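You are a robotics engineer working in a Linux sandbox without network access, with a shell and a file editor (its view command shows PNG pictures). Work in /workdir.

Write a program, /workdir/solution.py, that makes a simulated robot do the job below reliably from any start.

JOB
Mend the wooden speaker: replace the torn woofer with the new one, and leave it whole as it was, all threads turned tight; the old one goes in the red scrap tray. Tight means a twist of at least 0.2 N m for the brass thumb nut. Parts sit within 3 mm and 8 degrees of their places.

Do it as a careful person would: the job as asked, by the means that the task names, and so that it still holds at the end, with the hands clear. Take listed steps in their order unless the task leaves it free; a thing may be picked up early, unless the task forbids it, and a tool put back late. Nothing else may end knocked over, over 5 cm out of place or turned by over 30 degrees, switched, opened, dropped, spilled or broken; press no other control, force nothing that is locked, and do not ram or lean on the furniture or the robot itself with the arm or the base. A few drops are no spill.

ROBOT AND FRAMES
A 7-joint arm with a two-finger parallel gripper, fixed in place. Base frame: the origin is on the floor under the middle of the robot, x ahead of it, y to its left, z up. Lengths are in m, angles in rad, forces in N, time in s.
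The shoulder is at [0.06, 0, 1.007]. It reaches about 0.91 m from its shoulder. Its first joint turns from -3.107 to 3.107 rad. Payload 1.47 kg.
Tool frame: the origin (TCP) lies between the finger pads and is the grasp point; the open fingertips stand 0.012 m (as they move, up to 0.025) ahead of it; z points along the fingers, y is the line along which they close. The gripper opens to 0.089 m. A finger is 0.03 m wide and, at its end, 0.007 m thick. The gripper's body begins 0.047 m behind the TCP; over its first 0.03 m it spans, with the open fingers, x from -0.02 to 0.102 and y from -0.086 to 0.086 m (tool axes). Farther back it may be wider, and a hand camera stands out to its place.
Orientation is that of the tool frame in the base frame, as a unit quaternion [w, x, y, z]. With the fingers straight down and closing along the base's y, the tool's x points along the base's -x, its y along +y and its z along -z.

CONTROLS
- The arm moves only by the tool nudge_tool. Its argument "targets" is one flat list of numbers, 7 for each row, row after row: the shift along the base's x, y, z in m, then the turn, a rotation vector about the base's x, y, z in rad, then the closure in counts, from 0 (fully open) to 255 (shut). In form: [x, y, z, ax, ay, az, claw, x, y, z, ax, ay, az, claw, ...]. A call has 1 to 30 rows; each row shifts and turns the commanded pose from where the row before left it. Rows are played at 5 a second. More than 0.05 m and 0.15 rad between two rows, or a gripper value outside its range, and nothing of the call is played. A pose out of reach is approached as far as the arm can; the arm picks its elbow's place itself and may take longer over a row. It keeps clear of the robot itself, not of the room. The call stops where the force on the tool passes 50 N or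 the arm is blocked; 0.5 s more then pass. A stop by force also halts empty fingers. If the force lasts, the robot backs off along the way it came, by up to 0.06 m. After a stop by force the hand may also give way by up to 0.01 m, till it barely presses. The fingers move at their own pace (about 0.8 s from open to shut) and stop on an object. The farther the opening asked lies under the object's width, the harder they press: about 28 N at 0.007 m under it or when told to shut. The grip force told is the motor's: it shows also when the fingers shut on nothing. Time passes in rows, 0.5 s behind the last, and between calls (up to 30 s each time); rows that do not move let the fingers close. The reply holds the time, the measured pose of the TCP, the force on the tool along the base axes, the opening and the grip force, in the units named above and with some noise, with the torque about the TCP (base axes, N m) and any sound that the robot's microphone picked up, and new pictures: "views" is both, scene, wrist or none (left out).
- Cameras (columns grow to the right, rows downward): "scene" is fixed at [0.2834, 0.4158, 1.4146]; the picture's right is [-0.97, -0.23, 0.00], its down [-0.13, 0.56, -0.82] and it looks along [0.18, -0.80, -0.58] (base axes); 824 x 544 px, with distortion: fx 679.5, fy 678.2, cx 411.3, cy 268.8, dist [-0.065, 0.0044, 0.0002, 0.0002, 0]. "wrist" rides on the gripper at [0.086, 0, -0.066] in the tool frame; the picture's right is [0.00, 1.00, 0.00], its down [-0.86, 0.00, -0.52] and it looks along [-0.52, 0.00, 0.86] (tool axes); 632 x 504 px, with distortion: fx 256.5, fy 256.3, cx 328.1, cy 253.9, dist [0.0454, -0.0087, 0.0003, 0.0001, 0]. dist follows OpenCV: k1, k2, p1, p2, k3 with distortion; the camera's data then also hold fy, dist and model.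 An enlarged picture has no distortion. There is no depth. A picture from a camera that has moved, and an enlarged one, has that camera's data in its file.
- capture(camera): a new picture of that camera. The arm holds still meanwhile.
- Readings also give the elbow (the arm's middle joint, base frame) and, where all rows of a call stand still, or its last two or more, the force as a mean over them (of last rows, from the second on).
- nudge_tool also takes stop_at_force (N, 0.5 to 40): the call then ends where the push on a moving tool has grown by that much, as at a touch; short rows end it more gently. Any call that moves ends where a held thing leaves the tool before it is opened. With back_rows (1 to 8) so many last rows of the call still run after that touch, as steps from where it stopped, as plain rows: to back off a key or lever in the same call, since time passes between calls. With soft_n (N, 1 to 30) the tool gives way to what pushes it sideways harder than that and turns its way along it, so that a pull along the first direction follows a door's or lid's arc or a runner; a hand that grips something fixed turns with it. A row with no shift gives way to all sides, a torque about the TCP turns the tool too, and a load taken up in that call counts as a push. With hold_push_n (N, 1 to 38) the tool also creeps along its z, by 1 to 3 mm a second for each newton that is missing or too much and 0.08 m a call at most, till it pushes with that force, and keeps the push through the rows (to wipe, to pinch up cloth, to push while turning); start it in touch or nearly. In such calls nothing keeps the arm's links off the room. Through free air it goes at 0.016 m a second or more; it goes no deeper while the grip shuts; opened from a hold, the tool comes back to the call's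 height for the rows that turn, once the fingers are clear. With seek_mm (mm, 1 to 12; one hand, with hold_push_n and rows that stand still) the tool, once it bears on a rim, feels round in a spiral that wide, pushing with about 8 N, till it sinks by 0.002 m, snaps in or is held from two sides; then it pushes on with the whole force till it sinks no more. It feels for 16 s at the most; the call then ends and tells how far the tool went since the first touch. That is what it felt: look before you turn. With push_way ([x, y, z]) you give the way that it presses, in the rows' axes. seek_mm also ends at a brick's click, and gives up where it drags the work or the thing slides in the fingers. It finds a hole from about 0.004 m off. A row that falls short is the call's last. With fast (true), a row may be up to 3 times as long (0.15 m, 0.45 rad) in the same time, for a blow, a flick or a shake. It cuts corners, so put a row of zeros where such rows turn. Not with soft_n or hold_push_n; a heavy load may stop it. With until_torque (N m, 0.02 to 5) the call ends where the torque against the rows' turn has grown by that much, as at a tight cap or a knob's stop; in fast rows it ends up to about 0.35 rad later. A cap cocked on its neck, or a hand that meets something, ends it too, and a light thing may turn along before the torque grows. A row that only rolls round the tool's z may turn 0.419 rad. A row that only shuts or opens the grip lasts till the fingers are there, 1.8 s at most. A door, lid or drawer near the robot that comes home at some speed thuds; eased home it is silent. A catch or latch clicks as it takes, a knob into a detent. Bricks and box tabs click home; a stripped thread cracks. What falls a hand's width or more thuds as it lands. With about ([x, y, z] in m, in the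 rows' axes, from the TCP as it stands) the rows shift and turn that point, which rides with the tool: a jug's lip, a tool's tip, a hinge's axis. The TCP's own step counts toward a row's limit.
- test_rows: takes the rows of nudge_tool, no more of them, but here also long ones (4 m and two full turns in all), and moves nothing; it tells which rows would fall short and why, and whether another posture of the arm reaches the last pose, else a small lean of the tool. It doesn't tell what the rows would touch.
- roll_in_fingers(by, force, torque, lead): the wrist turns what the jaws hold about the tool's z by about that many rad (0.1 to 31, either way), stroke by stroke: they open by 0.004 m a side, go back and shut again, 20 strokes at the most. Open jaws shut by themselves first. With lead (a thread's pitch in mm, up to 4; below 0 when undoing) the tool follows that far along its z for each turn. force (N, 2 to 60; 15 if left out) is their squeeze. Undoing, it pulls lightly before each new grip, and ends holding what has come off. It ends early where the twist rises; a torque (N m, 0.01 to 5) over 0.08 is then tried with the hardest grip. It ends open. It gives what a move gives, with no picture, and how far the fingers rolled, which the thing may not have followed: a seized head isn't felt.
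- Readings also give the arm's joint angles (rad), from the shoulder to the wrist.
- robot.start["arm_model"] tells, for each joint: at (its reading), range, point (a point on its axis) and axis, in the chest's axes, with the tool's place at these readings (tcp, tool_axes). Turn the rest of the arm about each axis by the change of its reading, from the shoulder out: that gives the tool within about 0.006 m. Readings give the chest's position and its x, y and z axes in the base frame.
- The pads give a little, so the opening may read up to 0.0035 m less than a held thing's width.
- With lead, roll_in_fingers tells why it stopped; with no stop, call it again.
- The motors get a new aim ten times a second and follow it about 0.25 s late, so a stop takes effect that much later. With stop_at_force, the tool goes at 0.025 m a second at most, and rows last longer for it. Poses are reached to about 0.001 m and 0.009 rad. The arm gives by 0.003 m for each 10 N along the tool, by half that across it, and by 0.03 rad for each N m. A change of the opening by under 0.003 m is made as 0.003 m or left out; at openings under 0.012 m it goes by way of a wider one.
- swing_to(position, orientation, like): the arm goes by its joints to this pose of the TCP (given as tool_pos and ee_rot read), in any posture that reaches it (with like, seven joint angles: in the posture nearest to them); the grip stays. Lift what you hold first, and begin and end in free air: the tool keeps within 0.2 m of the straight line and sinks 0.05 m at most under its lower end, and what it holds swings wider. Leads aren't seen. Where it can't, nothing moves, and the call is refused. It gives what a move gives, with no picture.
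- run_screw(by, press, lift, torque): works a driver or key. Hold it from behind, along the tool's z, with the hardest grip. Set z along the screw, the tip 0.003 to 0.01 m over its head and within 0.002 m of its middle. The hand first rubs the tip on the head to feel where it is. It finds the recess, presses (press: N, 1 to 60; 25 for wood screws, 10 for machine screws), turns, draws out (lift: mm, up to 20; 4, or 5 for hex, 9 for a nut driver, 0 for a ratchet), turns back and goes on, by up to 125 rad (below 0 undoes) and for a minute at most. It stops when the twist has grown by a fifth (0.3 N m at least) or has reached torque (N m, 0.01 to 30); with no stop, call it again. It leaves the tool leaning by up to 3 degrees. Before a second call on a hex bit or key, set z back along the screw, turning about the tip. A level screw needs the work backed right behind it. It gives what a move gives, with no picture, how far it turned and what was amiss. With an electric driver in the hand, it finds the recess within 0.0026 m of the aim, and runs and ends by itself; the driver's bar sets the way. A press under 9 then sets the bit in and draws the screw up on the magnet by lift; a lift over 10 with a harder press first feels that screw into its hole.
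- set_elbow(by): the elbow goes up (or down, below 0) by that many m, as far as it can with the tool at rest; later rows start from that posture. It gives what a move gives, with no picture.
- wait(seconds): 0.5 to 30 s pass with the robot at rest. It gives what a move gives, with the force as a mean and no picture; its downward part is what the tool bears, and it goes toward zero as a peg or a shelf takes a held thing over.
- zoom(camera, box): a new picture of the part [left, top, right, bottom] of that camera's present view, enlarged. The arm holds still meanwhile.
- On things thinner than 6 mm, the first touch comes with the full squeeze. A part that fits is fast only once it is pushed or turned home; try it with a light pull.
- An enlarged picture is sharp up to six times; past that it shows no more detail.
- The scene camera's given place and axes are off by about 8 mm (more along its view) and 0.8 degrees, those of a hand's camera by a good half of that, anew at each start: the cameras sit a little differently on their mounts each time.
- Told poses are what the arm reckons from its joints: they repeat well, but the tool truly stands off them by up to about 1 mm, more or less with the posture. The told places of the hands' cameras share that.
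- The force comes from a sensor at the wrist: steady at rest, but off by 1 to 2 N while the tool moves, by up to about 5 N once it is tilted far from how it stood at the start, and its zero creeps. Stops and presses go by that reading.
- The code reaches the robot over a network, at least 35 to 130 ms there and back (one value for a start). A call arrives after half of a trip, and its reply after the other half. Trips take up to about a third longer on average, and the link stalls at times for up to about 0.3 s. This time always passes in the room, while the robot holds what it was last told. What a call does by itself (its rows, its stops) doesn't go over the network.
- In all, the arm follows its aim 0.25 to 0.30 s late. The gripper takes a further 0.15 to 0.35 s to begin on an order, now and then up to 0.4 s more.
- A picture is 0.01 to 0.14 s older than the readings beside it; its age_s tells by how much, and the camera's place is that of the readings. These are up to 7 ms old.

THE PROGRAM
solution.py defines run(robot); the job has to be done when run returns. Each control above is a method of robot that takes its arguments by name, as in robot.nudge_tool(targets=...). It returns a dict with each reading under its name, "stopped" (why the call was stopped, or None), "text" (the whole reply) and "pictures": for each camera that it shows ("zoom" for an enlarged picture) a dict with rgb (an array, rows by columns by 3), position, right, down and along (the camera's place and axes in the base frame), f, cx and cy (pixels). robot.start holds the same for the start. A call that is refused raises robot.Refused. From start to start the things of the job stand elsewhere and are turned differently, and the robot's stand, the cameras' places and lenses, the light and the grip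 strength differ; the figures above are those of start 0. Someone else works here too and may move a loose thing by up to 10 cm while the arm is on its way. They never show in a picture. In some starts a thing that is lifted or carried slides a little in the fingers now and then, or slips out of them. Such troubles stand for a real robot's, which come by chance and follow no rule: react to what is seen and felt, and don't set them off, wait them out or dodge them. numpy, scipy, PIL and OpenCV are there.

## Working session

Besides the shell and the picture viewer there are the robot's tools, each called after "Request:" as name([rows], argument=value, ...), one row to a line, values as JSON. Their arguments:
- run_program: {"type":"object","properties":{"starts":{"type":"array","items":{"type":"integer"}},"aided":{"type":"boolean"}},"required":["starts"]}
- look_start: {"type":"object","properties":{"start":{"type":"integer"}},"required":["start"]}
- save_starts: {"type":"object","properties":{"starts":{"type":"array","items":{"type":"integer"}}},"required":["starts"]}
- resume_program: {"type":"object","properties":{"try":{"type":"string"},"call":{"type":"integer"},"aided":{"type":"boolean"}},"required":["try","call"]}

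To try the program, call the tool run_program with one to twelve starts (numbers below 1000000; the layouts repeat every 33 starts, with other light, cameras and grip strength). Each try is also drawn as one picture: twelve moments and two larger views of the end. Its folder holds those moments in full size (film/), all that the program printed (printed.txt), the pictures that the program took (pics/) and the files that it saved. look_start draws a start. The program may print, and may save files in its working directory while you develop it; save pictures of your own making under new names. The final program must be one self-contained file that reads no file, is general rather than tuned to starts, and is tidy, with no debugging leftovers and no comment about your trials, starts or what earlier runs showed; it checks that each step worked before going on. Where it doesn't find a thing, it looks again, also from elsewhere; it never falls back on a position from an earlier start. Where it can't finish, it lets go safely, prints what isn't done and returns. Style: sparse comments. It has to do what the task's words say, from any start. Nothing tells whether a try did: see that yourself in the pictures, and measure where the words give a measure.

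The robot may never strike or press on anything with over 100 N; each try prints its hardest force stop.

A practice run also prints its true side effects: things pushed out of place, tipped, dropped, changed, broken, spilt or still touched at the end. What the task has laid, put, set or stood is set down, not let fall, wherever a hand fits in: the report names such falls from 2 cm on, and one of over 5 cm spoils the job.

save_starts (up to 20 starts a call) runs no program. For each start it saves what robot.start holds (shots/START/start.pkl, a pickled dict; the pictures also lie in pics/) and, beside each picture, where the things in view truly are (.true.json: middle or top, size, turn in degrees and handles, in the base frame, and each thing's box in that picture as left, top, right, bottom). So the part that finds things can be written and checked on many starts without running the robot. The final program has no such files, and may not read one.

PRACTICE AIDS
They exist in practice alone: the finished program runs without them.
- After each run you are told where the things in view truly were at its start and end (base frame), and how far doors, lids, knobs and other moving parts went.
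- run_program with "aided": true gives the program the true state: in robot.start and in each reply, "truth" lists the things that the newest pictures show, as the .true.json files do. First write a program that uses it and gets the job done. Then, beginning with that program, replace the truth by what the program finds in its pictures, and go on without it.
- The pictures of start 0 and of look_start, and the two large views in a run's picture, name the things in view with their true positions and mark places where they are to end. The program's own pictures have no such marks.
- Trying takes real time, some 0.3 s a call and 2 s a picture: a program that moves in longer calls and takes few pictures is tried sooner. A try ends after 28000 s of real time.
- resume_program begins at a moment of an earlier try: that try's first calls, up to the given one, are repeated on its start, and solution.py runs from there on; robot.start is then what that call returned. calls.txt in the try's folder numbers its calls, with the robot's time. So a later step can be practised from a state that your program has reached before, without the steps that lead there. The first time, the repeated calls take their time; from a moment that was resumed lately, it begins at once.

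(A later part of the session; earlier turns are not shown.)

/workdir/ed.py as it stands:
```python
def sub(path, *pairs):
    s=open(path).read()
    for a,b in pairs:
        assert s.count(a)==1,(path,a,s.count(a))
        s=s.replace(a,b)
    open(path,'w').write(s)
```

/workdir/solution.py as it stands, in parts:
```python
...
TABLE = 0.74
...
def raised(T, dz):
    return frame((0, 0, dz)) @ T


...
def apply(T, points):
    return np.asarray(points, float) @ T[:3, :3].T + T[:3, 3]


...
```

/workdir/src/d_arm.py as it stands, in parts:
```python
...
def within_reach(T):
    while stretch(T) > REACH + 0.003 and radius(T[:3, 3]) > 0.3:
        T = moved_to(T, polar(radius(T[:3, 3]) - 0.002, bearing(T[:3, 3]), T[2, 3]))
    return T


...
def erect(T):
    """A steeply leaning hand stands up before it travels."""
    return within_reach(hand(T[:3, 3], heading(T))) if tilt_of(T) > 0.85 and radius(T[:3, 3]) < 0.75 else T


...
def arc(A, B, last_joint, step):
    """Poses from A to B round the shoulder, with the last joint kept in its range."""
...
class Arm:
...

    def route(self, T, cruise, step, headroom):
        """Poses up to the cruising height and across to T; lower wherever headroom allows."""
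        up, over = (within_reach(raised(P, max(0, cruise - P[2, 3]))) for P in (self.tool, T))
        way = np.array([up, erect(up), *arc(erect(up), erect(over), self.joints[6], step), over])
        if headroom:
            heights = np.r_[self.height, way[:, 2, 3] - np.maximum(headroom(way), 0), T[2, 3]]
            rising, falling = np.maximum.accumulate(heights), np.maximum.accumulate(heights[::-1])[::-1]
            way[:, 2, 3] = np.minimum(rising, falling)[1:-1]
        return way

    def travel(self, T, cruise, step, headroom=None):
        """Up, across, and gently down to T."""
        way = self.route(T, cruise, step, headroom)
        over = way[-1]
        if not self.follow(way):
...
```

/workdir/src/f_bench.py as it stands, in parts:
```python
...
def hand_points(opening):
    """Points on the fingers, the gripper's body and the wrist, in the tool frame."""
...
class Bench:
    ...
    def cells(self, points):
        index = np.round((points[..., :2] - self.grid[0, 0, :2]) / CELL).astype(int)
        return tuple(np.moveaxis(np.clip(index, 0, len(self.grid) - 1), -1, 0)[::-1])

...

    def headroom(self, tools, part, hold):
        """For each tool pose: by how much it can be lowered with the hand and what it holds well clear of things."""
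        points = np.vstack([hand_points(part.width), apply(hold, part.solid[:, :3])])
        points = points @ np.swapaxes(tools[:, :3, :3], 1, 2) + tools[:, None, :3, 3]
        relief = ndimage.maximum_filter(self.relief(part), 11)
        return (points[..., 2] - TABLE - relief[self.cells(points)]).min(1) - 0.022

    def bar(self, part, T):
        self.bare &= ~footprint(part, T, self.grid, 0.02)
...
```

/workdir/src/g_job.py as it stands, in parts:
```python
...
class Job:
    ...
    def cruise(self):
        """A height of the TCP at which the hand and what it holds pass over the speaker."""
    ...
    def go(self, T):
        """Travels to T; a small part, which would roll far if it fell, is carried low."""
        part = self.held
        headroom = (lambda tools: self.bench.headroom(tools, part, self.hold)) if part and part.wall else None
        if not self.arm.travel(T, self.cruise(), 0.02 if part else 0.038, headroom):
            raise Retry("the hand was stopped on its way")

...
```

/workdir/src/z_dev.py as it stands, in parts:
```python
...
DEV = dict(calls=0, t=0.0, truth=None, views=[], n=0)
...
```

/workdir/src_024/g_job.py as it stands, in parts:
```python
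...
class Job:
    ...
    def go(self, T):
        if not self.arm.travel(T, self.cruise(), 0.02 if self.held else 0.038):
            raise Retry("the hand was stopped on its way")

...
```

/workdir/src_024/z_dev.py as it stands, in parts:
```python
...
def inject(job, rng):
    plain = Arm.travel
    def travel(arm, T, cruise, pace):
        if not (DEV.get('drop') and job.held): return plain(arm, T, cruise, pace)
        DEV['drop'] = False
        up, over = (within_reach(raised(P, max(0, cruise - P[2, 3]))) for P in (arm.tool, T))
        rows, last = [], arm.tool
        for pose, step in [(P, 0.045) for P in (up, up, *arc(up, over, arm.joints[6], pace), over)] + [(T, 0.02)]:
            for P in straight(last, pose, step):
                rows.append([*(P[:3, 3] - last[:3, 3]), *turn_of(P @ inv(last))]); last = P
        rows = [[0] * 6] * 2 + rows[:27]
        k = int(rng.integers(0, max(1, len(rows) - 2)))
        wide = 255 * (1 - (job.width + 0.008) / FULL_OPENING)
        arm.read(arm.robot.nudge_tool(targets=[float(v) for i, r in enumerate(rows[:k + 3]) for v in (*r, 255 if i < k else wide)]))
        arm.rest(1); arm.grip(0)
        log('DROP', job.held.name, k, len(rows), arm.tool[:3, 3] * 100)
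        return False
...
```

```bash
cd /workdir && sed -n 400,780p src/g_job.py; cat src/z_dev.py
```

```text
            self.hold = frame((0, -apply(self.hold, centre)[1], 0)) @ self.hold

    def lift(self, height):
        arm, part = self.arm, self.held
        freed = arm.rise(min(height, 0.012), 2 * MM) and self.holding()
        log('lift', brief(arm))  #dbg
        if freed and part in self.fitted:
            self.fitted.remove(part)
        if not (freed and (height < 0.014 or arm.rise(height - 0.012, 6 * MM)) and self.holding()):
            raise Retry(f"the {part.name} did not come along")

    def check_hold(self):
        """Measures how the part sits in the fingers; tells by how much that has changed."""
        arm, part = self.arm, self.held
        if not self.holding():
            raise Retry(f"the {part.name} has slipped out of the fingers")
        old = part.pose = arm.tool @ self.hold
        view = self.look_at(part)
        sizes = (8 * MM, MM, 8 * MM, 0.03, 0.2, 0.1) if part.repeat else (6 * MM, 0.5 * MM, 6 * MM, 0, 0.15, 0)
        T, score = self.eye.track([view], part, old, sizes, arm.tool @ frame((0, 0, 0.015)))
        change = apart(part, old, T)
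        log('hold', part.name, diff(old, T), round(score, 2), round(self.eye.score(view, part, old), 2), truth(part, T))  #dbg
        if score < SEEN or not part.repeat and change < 1.5 * MM:
            return 0.0
        self.hold = inv(view.tool) @ T
        return change

    def is_fast(self):
        """Tries the gripped part with a light pull."""
        arm, bottom = self.arm, self.arm.tool
        arm.rise(4 * MM + 4 * GIVE, MM, stop_at_force=4)
        fast = self.holding() and arm.height < bottom[2, 3] + 3 * MM
        log('pull', fast, diff(bottom, arm.tool), brief(arm))  #dbg
        if fast:
            arm.move(bottom)
        return fast

    def let_go(self):
        arm, part = self.arm, self.held
        if part not in self.fitted:
            T = arm.tool @ self.hold
            part.pose = level(*T[:2, 3], TABLE, yaw_of(T))
        arm.grip(self.opening)
        self.held = None
        arm.rise(0.03, 0.01)

    def set_down(self, goal, check=True):
        part = self.held
        over = raised(goal, 0.025 if part.wall else 0.04)
        self.go(over @ inv(self.hold))
        if check and self.check_hold() > 1.5 * MM:
            self.arm.settle(over @ inv(self.hold), MM)
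        short = self.lower(goal @ inv(self.hold), 3.5)
        if not self.holding() or not -4 * MM < short < 6 * MM:
            raise Retry(f"the {part.name} did not come down where it should")
        self.let_go()
        part.pose = goal

    # ------------------------------------------------------------ parts that have gone astray

    def seek(self, part):
        """Finds a part wherever and however it lies: at its last place, else where pictures have changed."""
        bench, last = self.bench, apply(part.pose, part.middle())
        span = 0.04 if part.wall else 0.13
        found = [self.examine(part, last, span)]
        if found[0][1] < FOUND:
            chances = bench.chances(part, [(view, poses, self.revisit(view))
                                           for view, poses in self.memories[:5] + self.memories[5:][-2:]])
            merit = chances / (0.25 + np.linalg.norm((bench.grid - last)[..., :2], axis=2))
            keepmap(chances)  #dbg
            bonus = 0.2 * ndimage.maximum_filter(chances, 5) - 0.03
            for _ in range(16):
                rated = [(T, score + bonus[bench.cells(apply(T, part.middle()))]) for T, score in found if score]
                if best_of(rated)[1] > FOUND:
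                    break
                place = bench.grid.reshape(-1, 3)[np.argmax(merit)]
                log('   try', place * 100, round(chances.ravel()[np.argmax(merit)], 2))  #dbg
                merit[abs(bench.grid - place).max(2) < 0.85 * span] = 0
                found.append(self.examine(part, place, span))
            found = rated
        T, score = best_of(found)
        log('sought', round(score, 2))  #dbg
        if score < FOUND - 0.05:
            raise Unfinished(f"the {part.name} was not found")
        axis = T[:3, 2]
        unspun = level(*T[:3, 3], np.arctan2(axis[1], axis[0])) @ frame(turn=(0, np.arccos(min(axis[2], 1)), 0))
        part.pose = unspun if part.wall else T

    def examine(self, part, place, span):
        """The best pose for a part round a place, and its score in a second set of pictures."""
        middles = rests = self.bench.resting_places(part, place, span + 0.01, self.random)
        place = np.array([*place[:2], self.bench.terrain(part)[self.bench.cells(place)] + part.middle()[2]])
        for _ in range(2):
            views = self.look_round(place, max(span, 0.04) + part.size[0])
            T, score = self.eye.scan(views, part, middles, self.random)
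            log('examine', part.name, np.array(place) * 100, pp(T), T is not None and round(T[2, 2], 2), round(score, 2), truth(part, T))  #dbg
            if score < 0.2:
                return None, 0.0
            place, span = apply(T, part.middle()), 0.004 + 0.15 * part.size[0]
            if self.bench.taken(part, place) or np.linalg.norm(rests - place, axis=1).min() > span:
                return None, 0.0
            middles = place + self.random.uniform(-span, span, (3000, 3))
        score += 0.07 * (gap(T, self.seat(part)) < 3 * MM and T[2, 2] > 0.97)
        return T, score - 0.08 * sum(np.linalg.norm(place - decoy) < 0.012 for decoy in self.decoys)

    def over_seat(self, part):
        """Counts a part as fitted if it has stayed on its seat or come back onto it."""
        off = min((inv(self.seat(part)) @ T for T in part.alike(part.pose)), key=lambda T: abs(yaw_of(T)))
        if part.wall and off[2, 2] > 0.97 and np.linalg.norm(off[:2, 3]) < 3 * MM:
            off = frame((0, 0, max(off[2, 3], 0)))
        if off[2, 3] < part.mesh and apart(part, off, frame((0, 0, off[2, 3]))) < min(3 * MM + 0.1 * part.mesh, part.size[0] / 3):
            self.set_on_cabinet(part, self.seat(part) @ off)
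        elif part in self.fitted:
            self.fitted.remove(part)
        return part in self.fitted

    def odd_grip(self, part):
        """The tool pose and width for a part that lies anyhow: clear of things, and fit to stand it up."""
        grips, widths = map(np.array, zip(*part.odd_grips()))
        tools = part.pose @ grips
        usable = workable(tools, 0.04) & (tools[:, 2, 2] < -0.4)
        grips, widths, tools = grips[usable], widths[usable], tools[usable]
        if not len(grips):
            raise Unfinished(f"the {part.name} lies out of reach")
        lean = np.arctan2(grips[:, 2, 0], -grips[:, 2, 2])
        left = np.where(widths == part.width, abs(lean - np.clip(lean, *LEANS)), 2.0)
        cost = 3 * left + tilt_of(tools) + 0.2 * abs(lean) + 40 * np.linalg.norm(grips[:, :3, 3] - part.middle(), axis=1)
        for width in set(widths):
            cost[widths == width] += 2 * self.bench.clash(tools[widths == width], width + SLACK, part)
        for tried in self.tried:
            cost += 3 * (np.linalg.norm((tools - tried)[:, :3, :3], axis=(1, 2)) < 0.6)
        best = np.argmin(cost)
        log('odd grip', pp(tools[best]), 'lean %.2f left %.2f w %.4f cost %.1f' % (lean[best], left[best], widths[best], cost[best]), self.bench.clash(tools[[best]], widths[best] + SLACK, part))  #dbg
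        return tools[best], widths[best]

    def stand_up(self, part):
        """Moves a part to a free spot, turned as far upright as the hand can; tells whether that is enough."""
        arm = self.arm
        tool, width = self.odd_grip(part)
        self.tried.append(tool)
        way = part.pose[:3, 2] if not part.wall else np.array([0, 0, 1.0])
        way = way - tool[:3, 1] * (way @ tool[:3, 1])
        arm.set_claw(width + SLACK)
        self.go(frame(0.035 * way) @ tool)
        arm.settle(frame(0.035 * way) @ tool, 0.8 * MM)
        self.decoys.append(apply(part.pose, part.middle()))
        self.close_on(part, tool, width)
        if not arm.rise(0.03, 3 * MM, stop_at_force=9):
            self.let_go()
            raise Retry(f"the {part.name} is caught")
        self.tried, self.decoys = [], []
        lean, fingers = np.arctan2(self.hold[0, 2], -self.hold[2, 2]), hand_points(width)
        upright = not part.wall or (width == part.width and LEANS[0] < lean < 0.5
                                    and apply(inv(self.hold), fingers)[:, 2].min() > -MM)
        if not upright:
            tool = hand((0, 0, 0), 0, np.clip(lean, *LEANS) * (width == part.width))
            points = apply(tool @ self.hold, part.solid[:, :3])
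            lowest = min(points[:, 2].min(), apply(tool, fingers)[:, 2].min())
            self.hold = inv(tool) @ level(*points[:, :2].mean(0), lowest)
        self.lay_aside(part, upright)
        return upright

    def stands_free(self, part):
        grip, pose, _ = self.choose_grip(part, [self.seat(part)], part.mesh + 0.02)
        return grip is not None and not self.bench.clash(np.array([pose @ grip]), part.opening + 0.01, part)[0]

    def retrieve(self, part, move):
        """Sees to it that a part is on its seat, or else stands free on the bench; if asked, on another spot."""
        for _ in range(6):
            self.seek(part)
            if self.over_seat(part):
                return
            if part.pose[2, 2] > (0.99 if part.wall else 0.999) and part.pose[2, 3] < TABLE + 3 * MM:
                part.pose = level(*part.pose[:2, 3], TABLE, yaw_of(part.pose))
                if not part.wall or not move and self.stands_free(part):
                    return
            guard = self.guard
            if part.wall and footprint(guard, guard.pose, part.pose[:3, 3], 0.01) and part.pose[2, 3] < TABLE + 0.03:
                self.fetch(guard)
                self.lay_aside(guard)
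            elif self.stand_up(part):
                return
        raise Retry(f"the {part.name} does not stay upright")

    # ------------------------------------------------------------ threads

    def spin(self, nut, way, turns, **options):
        """Turns the gripped nut stroke by stroke, following its thread; way 1 undoes."""
        arm, angle = self.arm, 2 * np.pi * turns
        floor = self.seat(nut)[2, 3] + nut.grip[2] - MM
        while angle > ROLL_STEP:
            if ROLL_STOP + way * arm.joints[6] < min(angle, 2.0):
                arm.set_claw(nut.opening)
                count = int((ROLL_STOP - way * arm.joints[6]) / ROLL_STEP)
                arm.play([np.zeros(6)] * 3 + [(0, 0, 0, 0, 0, -way * ROLL_STEP)] * count)
                arm.grip(0)
            if not self.holding():
                raise Retry("the fingers lost a thumb nut")
            before = arm.joints[6]
            climb = way * ROLL_STEP * PITCH / (2 * np.pi) * (way > 0 or arm.height > floor)
            count = int(min(ROLL_STOP + way * before, angle) / ROLL_STEP)
            arm.play([(0, 0, climb, 0, 0, way * ROLL_STEP)] * count, **options)
            log('   stroke', count, arm.tool[:3, 3] * 1000, brief(arm))  #dbg
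            turned = way * (before - arm.joints[6])
            if arm.stopped or turned < 0.1:
                return
            angle -= turned

    def unscrew(self, nut):
        for turns in (THREAD_TURNS + 0.7 - nut.off[2, 3] / PITCH, 1.5, 1.5, 3):
            self.spin(nut, 1, turns)
            if not self.is_fast():
                return
        raise Retry("a thumb nut does not come off")

    def run_down(self, nut):
        """Starts the nut on its thread and leaves it a turn short of the ring."""
        arm = self.arm
        axis = self.seat(nut)[:3, 3]
        if np.linalg.norm(arm.tool[:2, 3] - axis[:2]) > 1.3 * MM or tilt_of(arm.tool) > 0.03:
            arm.grip(nut.opening)
            arm.settle(hand(axis + (0, 0, THREAD_TURNS * PITCH + nut.grip[2]), heading(arm.tool)))
            arm.grip(0)
        self.spin(nut, -1, THREAD_TURNS - 1, until_torque=0.15)
        if not self.is_fast():
            raise Retry("a thumb nut did not take its thread")

    def tighten(self, nut):
        arm = self.arm
        if nut not in self.fitted or nut.off[2, 3] > 3 * MM:
            self.put_on(nut)
        self.grasp(nut, self.seat_grip(nut))
        for _ in range(3):
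            arm.read(arm.robot.roll_in_fingers(by=12, lead=PITCH / MM, force=30, torque=TWIST))
            log('tighten', arm.tool[:3, 3] * 1000, brief(arm))  #dbg
            if "torque asked" in arm.stopped:
                self.let_go()
                return self.inspect(nut)
            arm.settle(hand(self.seat(nut)[:3, 3] + nut.grip, heading(arm.tool)))
            arm.grip(0)
            if not self.is_fast():
                break
        raise Retry("a thumb nut does not come tight")

    # ------------------------------------------------------------ taking apart

    def pull_out(self, part, grip):
        self.grasp(part, grip)
        if part in self.nuts:
            self.unscrew(part)
        self.lift(max(0.005, (self.seat(part) @ grip)[2, 3] + part.mesh + 0.01 - self.arm.height)
                  if part in self.fitted else 0.02)

    def take_off(self, part):
        if part not in self.fitted:
            return self.locate(part)
        self.locate(self.cabinet, heading(part.pose @ self.seat_grip(part)))
        self.pull_out(part, self.seat_grip(part))
        self.lay_aside(part)

    def scrap(self, part):
        tray = self.tray
        self.locate(tray)
        goals = [T @ level(-0.0165, 0, TRAY_FLOOR) for T in tray.alike(tray.pose)]
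        self.locate(self.cabinet if part in self.fitted else part)
        grip, pose, goal = self.choose_grip(part, goals, 0.04)
        if grip is None:
            raise Unfinished("the scrap tray is out of reach")
        part.pose = pose
        self.pull_out(part, grip)
        self.set_down(goal)
        self.locate(part)
        self.locate(tray)
        if not footprint(tray, tray.pose, part.pose[:3, 3], -0.03):
            raise Retry(f"the {part.name} is not in the tray")

    # ------------------------------------------------------------ putting together

    def fetch(self, part):
        """Takes a part in a grip that suits its place; one that is too far for that is brought nearer first."""
        for _ in range(3):
            grip, pose, _ = self.choose_grip(part, [self.seat(part)], part.mesh + 0.02)
            self.locate(part, None if grip is None else heading(pose @ grip))
            grip, pose, _ = self.choose_grip(part, [self.seat(part)], part.mesh + 0.02)
            suits = grip is not None and tilt_of(grip) < tilt_of(self.seat_grip(part)) + 0.06
            if not suits:
                grip, pose, _ = self.choose_grip(part)
            if grip is None:
                break
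            part.pose = pose
            self.grasp(part, grip)
            self.lift(0.02)
            if suits:
                return
            self.lay_aside(part)
        raise Unfinished(f"the {part.name} is out of reach")

    def hover(self, part, seat):
        """Holds the part just over its posts, studs or sockets, as it truly sits in the fingers."""
        for _ in range(3):
            self.arm.settle(raised(seat, part.mesh + 0.008) @ inv(self.hold), 0.8 * MM)
            if self.check_hold() < 1.5 * MM:
                break
        self.arm.settle(raised(seat, part.mesh + 0.003) @ inv(self.hold))

    def press(self, part, home):
        """Pushes a part home; tells whether it got there."""
        if not part.snaps:
            return -3 * MM < self.lower(home, part.push) < 2 * MM
        self.arm.heard = ""
        for force in (part.push, part.push + 8):
            self.lower(home, force)
            if "snap" in self.arm.heard:
                return True
        return self.arm.height < home[2, 3] + MM and self.is_fast()

    def insert(self, part):
        arm = self.arm
        stop = THREAD_TURNS * PITCH * (part in self.nuts)
        self.go(raised(self.seat(part), part.mesh + 0.01) @ inv(self.hold))
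        for shift in [(0, 0, 0)] * 2 + list(circle(0, 0, 0, 1.3 * MM, 5)[:, :3]):
            seat = self.seat(part) @ frame(shift)
            self.hover(part, seat)
            home = raised(seat, stop) @ inv(self.hold)
            short = self.lower(home, 4)
            seated = short < part.mesh - 3 * MM and self.press(part, home) if part.push else abs(short) < 2.5 * MM
            if not self.holding():
                raise Retry(f"the {part.name} has slipped out of the fingers")
            if seated:
                return
            arm.rise(home[2, 3] - stop + part.mesh + 0.008 - arm.height, 3 * MM)
        raise Retry(f"the {part.name} does not go into its place")

    def sits(self, part, views):
        seat = self.seat(part)
        sizes = (3 * MM, 3 * MM, 8 * MM, 0.08, 0.08, 0.05) if part.repeat else (1.5 * MM, 1.5 * MM, 0.012, 0, 0, 0)
        T, _ = self.eye.track(views, part, seat, sizes)
        log('inspect', part.name, diff(seat, T), round(_, 2), round(self.eye.rating(views, part, T), 2), round(apart(part, seat, T) * 1000, 1), truth(part, T))  #dbg
        return self.eye.rating(views, part, T) > FOUND and apart(part, seat, T) < 2.6 * MM

    def inspect(self, part):
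        """Looks whether a part that was just let go of is in its seat; in doubt, from more sides."""
        self.set_on_cabinet(part, self.seat(part))
        if not self.sits(part, [self.look_at(part)]):
            self.locate(self.cabinet)
            if not self.sits(part, self.look_round(part.pose[:3, 3], part.size[0])):
                raise Retry(f"the {part.name} does not sit right")

    def put_on(self, part):
        self.locate(self.cabinet)
        if part in self.fitted:
            self.pull_out(part, self.seat_grip(part))
        else:
            self.fetch(part)
        self.insert(part)
        self.set_on_cabinet(part, self.seat(part))
        if part in self.nuts:
            self.run_down(part)
        self.let_go()
        self.inspect(part)


def run(robot):
    job = Job(robot)
    steps = job.steps()
    try:
        while steps:
            job.attempt(*steps[0])
            steps.pop(0)
    except (Unfinished, robot.Refused) as trouble:
        print(f"Stopped: {trouble}. Not done:",
              ", ".join(f"{step.__name__.replace('_', ' ')} the {part.name}" for step, part in steps))
    job.withdraw()


import pickle, traceback, time
np.set_printoptions(precision=2, suppress=True, linewidth=200)
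DEV = dict(calls=0, t=0.0, truth=None, views=[], n=0)
RESUME = None
STOP = None
DROPS = 0
def log(*a):
    with open('log.txt', 'a') as f: print('%4d %5.0f' % (DEV['calls'], DEV['t']), *a, file=f)
def pp(T):
    return 'none' if T is None else '(%.4f %.4f %.4f y%.1f t%.1f)' % (*T[:3, 3], np.degrees(yaw_of(T)), np.degrees(tilt_of(T)))
def diff(A, B):
    if A is None or B is None: return 'none'
    D = inv(A) @ B
    return '[%.2f %.2f %.2f mm | %.1f %.1f %.1f deg]' % (*D[:3, 3] * 1000, *np.degrees(turn_of(D)))
def brief(arm):
    skip = ('tool_pos','ee_rot','joint angles','elbow','chest','joints allow','t:','ft_force','torque:','gripper_width','finger_force','mean force')
    txt = ' | '.join(l for l in arm.text.split('\n') if not l.startswith(skip))
    txt = txt.replace('the force on the tool changed by as much as was asked; the commanded pose now lies on the row\'s line, as far along as the tool got', 'FORCE')
    return 'w%.4f F%s T%s j7 %.2f %s' % (arm.opening, arm.force, arm.torque, arm.joints[6], txt + (' J%s' % arm.joints if tilt_of(arm.tool) > .85 else ''))
def truth(part, T):
    key = {'new woofer': 'woofer', 'cabinet': 'speaker cabinet', 'scrap tray': 'red scrap tray', 'red cap': 'red terminal cap', 'black cap': 'black terminal cap', 'thumb nut': 'brass thumb nut'}.get(part.name, part.name)
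    L = [x for x in DEV['truth'] or [] if x['name'] == key and 'centre' in x]
    if not L or T is None: return ''
    c = apply(T, (0.0165 if 'woofer' in key else 0, 0, part.size[2] / 2))
    x = min(L, key=lambda x: np.linalg.norm(c - x['centre']))
    return 'true-est %s yaw %.1f tilt %s' % ((x['centre'] - c) * 1000, np.degrees(wrap(np.radians(x['yaw']) - yaw_of(T))), x['tilt'])
def keep(reply, arm, mount):
    P = dict(next(iter(reply['pictures'].values())))
    P['rgb'] = cv2.imencode('.png', np.ascontiguousarray(P['rgb'], np.uint8))[1]
    job = DEV.get('job')
    P.update(tool=arm.tool, opening=arm.opening, mount=mount, call=DEV['calls'], truth=reply.get('truth'),
             held=job.held and job.held.name, hold=job.hold, cabinet=job.cabinet.pose)
    with open('views.pkl', 'ab') as f: pickle.dump(P, f)
def keepmap(chances):
    cv2.imwrite('chances%04d.png' % DEV['calls'], np.uint8(np.clip(chances[::-1] * 255, 0, 255)))
def inject(job, rng):
    plain = Arm.travel
    def travel(arm, T, cruise, pace, headroom=None):
        if not (DEV.get('drop') and job.held): return plain(arm, T, cruise, pace, headroom)
        DEV['drop'] = False
        rows, last = [], arm.tool
        for pose, step in [(P, 0.045) for P in arm.route(T, cruise, pace, headroom)] + [(T, 0.02)]:
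            for P in straight(last, pose, step):
                rows.append([*(P[:3, 3] - last[:3, 3]), *turn_of(P @ inv(last))]); last = P
        rows = [[0] * 6] * 2 + rows[:27]
        k = int(rng.integers(3, max(4, min(16, len(rows) - 2))))
        wide = 255 * (1 - (job.width + 0.008) / FULL_OPENING)
        arm.read(arm.robot.nudge_tool(targets=[float(v) for i, r in enumerate(rows[:k + 3]) for v in (*r, 255 if i < k else wide)]))
        arm.rest(1); arm.grip(0)
        log('DROP', job.held.name, k, len(rows), arm.tool[:3, 3] * 100)
        return False
    Arm.travel = travel
class Proxy:
    def __init__(s, robot): s.r = robot; s.start = robot.start; s.Refused = robot.Refused
    def __getattr__(s, name):
        def call(**k):
            DEV['calls'] += 1
            r = getattr(s.r, name)(**k)
            if 't' in r: DEV['t'] = r['t']
            if r.get('truth'): DEV['truth'] = r['truth']
            st = r.get('stopped') or ''
            heard = [l for l in r['text'].split('\n') if 'heard' in l]
            if heard or (st and 'as much as was asked' not in st): log('   !', name, st[:150], *heard)
            return r
        return call
def parts_of(job): return [job.cabinet, job.tray, job.torn, job.woofer, job.ring, job.guard, *job.nuts, *job.caps]
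def save_state(job, k):
    P = parts_of(job)
    S = dict(parts=[(p.pose, p.spot) for p in P], fitted=[P.index(p) for p in job.fitted], mount=job.eye.mount, claw=job.arm.claw,
             bench={a: b for a, b in job.bench.__dict__.items() if a not in ('things', 'grid', 'eye', 'cabinet', 'tray')} if job.bench else None, calls=DEV['calls'], start=job.arm.robot.start)
    pickle.dump(S, open('state%02d.pkl' % k, 'wb'))
def load_state(robot, path):
    S = pickle.load(open(path, 'rb'))
    robot.start = S['start']; job = Job(robot); P = parts_of(job)
    for p, (pose, spot) in zip(P, S['parts']): p.pose, p.spot = pose, spot
    job.fitted = [P[i] for i in S['fitted']]; job.eye.mount = S['mount']; job.arm.claw = S['claw']
    job.bench = Bench.__new__(Bench); job.bench.__dict__.update(S['bench']); job.bench.things, job.bench.eye, job.bench.cabinet, job.bench.tray = job.things, job.eye, job.cabinet, job.tray
    job.bench.grid = job.eye.top_view(job.eye.lens, job.eye.lens.rgb, np.array([*SHOULDER[:2], TABLE]), 0.95, CELL)[0]
    DEV['calls'] = S['calls']; job.arm.rest()
    return job
def run(robot):
    robot = Proxy(robot)
    first = 0
    if RESUME: first = RESUME[1]; job = load_state(robot, '/workdir/runs/%s/state%02d.pkl' % RESUME)
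    else: job = Job(robot)
    DEV['job'] = job
    rng = np.random.default_rng(int(robot.start['pictures']['wrist']['rgb'].astype(int).sum())); inject(job, rng)
    steps = [1, 2, 3, 4, 5, 6, 7, 8, 9, 10, 11, 15, 16, 17]; w = np.array([1, 1, 1, 3, 3, 1, 1, 1, 1, 2, 2, 1, 1, 1.0])
    drops = rng.choice(steps, DROPS, replace=False, p=w / w.sum()) if isinstance(DROPS, int) else DROPS
    try:
        for k, (step, *parts) in enumerate(job.steps()):
            if k < first: continue
            if k: save_state(job, k)
            if STOP is not None and k >= STOP: break
            DEV['drop'] = k in drops
            log('== step', k, step.__name__, *[p.name for p in parts])
            (job.attempt(step, *parts) if hasattr(job, 'attempt') else step(*parts))
        log('== end'); print('done')
    except Exception as e:
        log(traceback.format_exc()); print('FAILED', repr(e))
    if hasattr(job, 'withdraw') and STOP is None: job.withdraw()
```

```bash
cd /workdir && cp -r src src_025b && python - <<'E'
from ed import sub
sub('src/d_arm.py',
('''    def route(self, T, cruise, step, headroom):
        """Poses up to the cruising height and across to T; lower wherever headroom allows."""
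        up, over = (within_reach(raised(P, max(0, cruise - P[2, 3]))) for P in (self.tool, T))
        way = np.array([up, erect(up), *arc(erect(up), erect(over), self.joints[6], step), over])
        if headroom:
            heights = np.r_[self.height, way[:, 2, 3] - np.maximum(headroom(way), 0), T[2, 3]]
            rising, falling = np.maximum.accumulate(heights), np.maximum.accumulate(heights[::-1])[::-1]
            way[:, 2, 3] = np.minimum(rising, falling)[1:-1]
        return way

    def travel(self, T, cruise, step, headroom=None):
        """Up, across, and gently down to T."""
        way = self.route(T, cruise, step, headroom)
''','''    def route(self, T, cruise, step):
        up, over = (within_reach(raised(P, max(0, cruise - P[2, 3]))) for P in (self.tool, T))
        return [up, erect(up), *arc(erect(up), erect(over), self.joints[6], step), over]

    def travel(self, T, cruise, step):
        """Up to the cruising height, across, and gently down to T."""
        way = self.route(T, cruise, step)
'''))
sub('src/f_bench.py',
('''    def headroom(self, tools, part, hold):
        """For each tool pose: by how much it can be lowered with the hand and what it holds well clear of things."""
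        points = np.vstack([hand_points(part.width), apply(hold, part.solid[:, :3])])
        points = points @ np.swapaxes(tools[:, :3, :3], 1, 2) + tools[:, None, :3, 3]
        relief = ndimage.maximum_filter(self.relief(part), 11)
        return (points[..., 2] - TABLE - relief[self.cells(points)]).min(1) - 0.022

''',''))
sub('src/g_job.py',
('''        """Travels to T; a small part, which would roll far if it fell, is carried low."""
        part = self.held
        headroom = (lambda tools: self.bench.headroom(tools, part, self.hold)) if part and part.wall else None
        if not self.arm.travel(T, self.cruise(), 0.02 if part else 0.038, headroom):
''','''        if not self.arm.travel(T, self.cruise(), 0.02 if self.held else 0.038):
'''),
('''        over = raised(goal, 0.025 if part.wall else 0.04)
''','''        over = raised(goal, 0.04)
'''))
sub('src/z_dev.py',
('''    def travel(arm, T, cruise, pace, headroom=None):
        if not (DEV.get('drop') and job.held): return plain(arm, T, cruise, pace, headroom)''','''    def travel(arm, T, cruise, pace):
        if not (DEV.get('drop') and job.held): return plain(arm, T, cruise, pace)'''),
('arm.route(T, cruise, pace, headroom)','arm.route(T, cruise, pace)'))
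E
./build.sh dev None; diff <(sed -n '1,/^import pickle/p' runs/025_75/solution.py 2>/dev/null || true) /dev/null | head -3; ls runs | tail -15; df -h . | tail -1; cat rl.sh lg.sh
```

```text
1890 solution.py
025_start80
025_start81
025_start82
025_start83
025_start85
025_start86
025_start87
025_start88
025_start89
025_start91
025_start92
026_start83
026_start87
026_start88
026_start89
/dev/vda        252G  9.9G   72G  13% /
#!/bin/bash
# rl.sh run : the recoveries of a run, condensed
awk '/DROP|RETRY/{on=1} /== step/{if(on)print; on=0} on' runs/$1/log.txt | grep -v 'settled\|stroke\|  cabinet\|locate cabinet\|^  File\|^    \S\|~~~\|pull \|lift w' | sed 's/stopped in row \([0-9]*\): FORCE/F\1/; s/ T\[[^]]*\]//; s/  */ /g; s/thumb nut/nut/; s/true-est/te/; s/ yaw [-0-9.]*//' | cut -c1-${W:-150}
#!/bin/bash
# lg.sh run from_step [to_step] : condensed log
f=runs/$1/log.txt
sed -n "/== step $2 /,/== step ${3:-99} /p" $f | grep -v 'settled\|^  File\|^    \S\|  stroke\|~~~' | sed 's/stopped in row \([0-9]*\): FORCE/F\1/; s/ T\[[^]]*\]//; s/  */ /g' | cut -c1-${W:-190}
```

```bash
cd /workdir && ls -la --time-style=full-iso runs/026_* | head -60; for d in runs/026_*; do echo $d; grep -n '^STOP\|^DROPS\|^RESUME' $d/solution.py; cat $d/printed.txt | tail -5; tail -3 $d/log.txt | cut -c1-200; done
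```

```text
runs/026_start83:
total 1212
drwxr-xr-x   4 agent agent    4096 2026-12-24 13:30:32.109717014 +0000 .
drwxr-xr-x 108 agent agent    4096 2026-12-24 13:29:45.849715062 +0000 ..
-rw-r--r--   1 agent agent    2792 1970-01-01 00:00:00.000000000 +0000 calls.txt
drwxr-xr-x   2 agent agent    4096 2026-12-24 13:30:32.101717013 +0000 film
-rw-r--r--   1 agent agent 1203100 1970-01-01 00:00:00.000000000 +0000 film.png
-rw-r--r--   1 agent agent     490 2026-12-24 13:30:26.963779499 +0000 log.txt
drwxr-xr-x   2 agent agent    4096 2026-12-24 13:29:45.901590599 +0000 pics
-rw-r--r--   1 agent agent       0 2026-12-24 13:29:45.872139608 +0000 printed.txt
-rw-r--r--   1 agent agent   10876 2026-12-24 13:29:45.558602164 +0000 solution.py

runs/026_start87:
total 1124
drwxr-xr-x   4 agent agent    4096 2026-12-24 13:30:45.685717586 +0000 .
drwxr-xr-x 108 agent agent    4096 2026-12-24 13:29:45.849715062 +0000 ..
-rw-r--r--   1 agent agent    2838 1970-01-01 00:00:00.000000000 +0000 calls.txt
drwxr-xr-x   2 agent agent    4096 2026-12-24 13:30:45.677717586 +0000 film
-rw-r--r--   1 agent agent 1113329 1970-01-01 00:00:00.000000000 +0000 film.png
-rw-r--r--   1 agent agent     651 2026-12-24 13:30:40.463982135 +0000 log.txt
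drwxr-xr-x   2 agent agent    4096 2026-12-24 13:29:46.190908436 +0000 pics
-rw-r--r--   1 agent agent       0 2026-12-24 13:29:46.162965776 +0000 printed.txt
-rw-r--r--   1 agent agent   10876 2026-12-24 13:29:45.855493376 +0000 solution.py

runs/026_start88:
total 1144
drwxr-xr-x   4 agent agent    4096 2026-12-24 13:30:28.317716854 +0000 .
drwxr-xr-x 108 agent agent    4096 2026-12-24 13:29:45.849715062 +0000 ..
-rw-r--r--   1 agent agent    2792 1970-01-01 00:00:00.000000000 +0000 calls.txt
drwxr-xr-x   2 agent agent    4096 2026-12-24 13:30:28.305716853 +0000 film
-rw-r--r--   1 agent agent 1131938 1970-01-01 00:00:00.000000000 +0000 film.png
-rw-r--r--   1 agent agent     648 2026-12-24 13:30:22.775566514 +0000 log.txt
drwxr-xr-x   2 agent agent    4096 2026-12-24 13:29:42.717689662 +0000 pics
-rw-r--r--   1 agent agent       0 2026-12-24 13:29:42.691202123 +0000 printed.txt
-rw-r--r--   1 agent agent   10876 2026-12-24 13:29:42.374083766 +0000 solution.py

runs/026_start89:
total 1124
drwxr-xr-x   4 agent agent    4096 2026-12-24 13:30:58.457718125 +0000 .
drwxr-xr-x 108 agent agent    4096 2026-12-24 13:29:45.849715062 +0000 ..
-rw-r--r--   1 agent agent    2838 1970-01-01 00:00:00.000000000 +0000 calls.txt
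drwxr-xr-x   2 agent agent    4096 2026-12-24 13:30:58.445718124 +0000 film
-rw-r--r--   1 agent agent 1110628 1970-01-01 00:00:00.000000000 +0000 film.png
-rw-r--r--   1 agent agent     651 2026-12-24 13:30:53.502650321 +0000 log.txt
drwxr-xr-x   2 agent agent    4096 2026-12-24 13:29:45.342863840 +0000 pics
-rw-r--r--   1 agent agent       0 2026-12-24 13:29:45.319579513 +0000 printed.txt
-rw-r--r--   1 agent agent   10876 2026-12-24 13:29:44.919033116 +0000 solution.py
runs/026_start83
0.65 0.77 0 ............................x
0.45 0.81 0.4 ..........................x.x
0.43 1.08 0.72 .........................xxxx
runs/026_start87
0.65 0.77 0 ...........................xx
0.45 0.81 0.4 ..........................xxx
0.43 1.08 0.72 .........................xxxx
runs/026_start88
0.65 0.77 0 ...........................xx
0.45 0.81 0.4 .........................xxxx
0.43 1.08 0.72 .........................xxxx
runs/026_start89
0.65 0.77 0 ...........................xx
0.45 0.81 0.4 ..........................xxx
0.43 1.08 0.72 .........................xxxx
```

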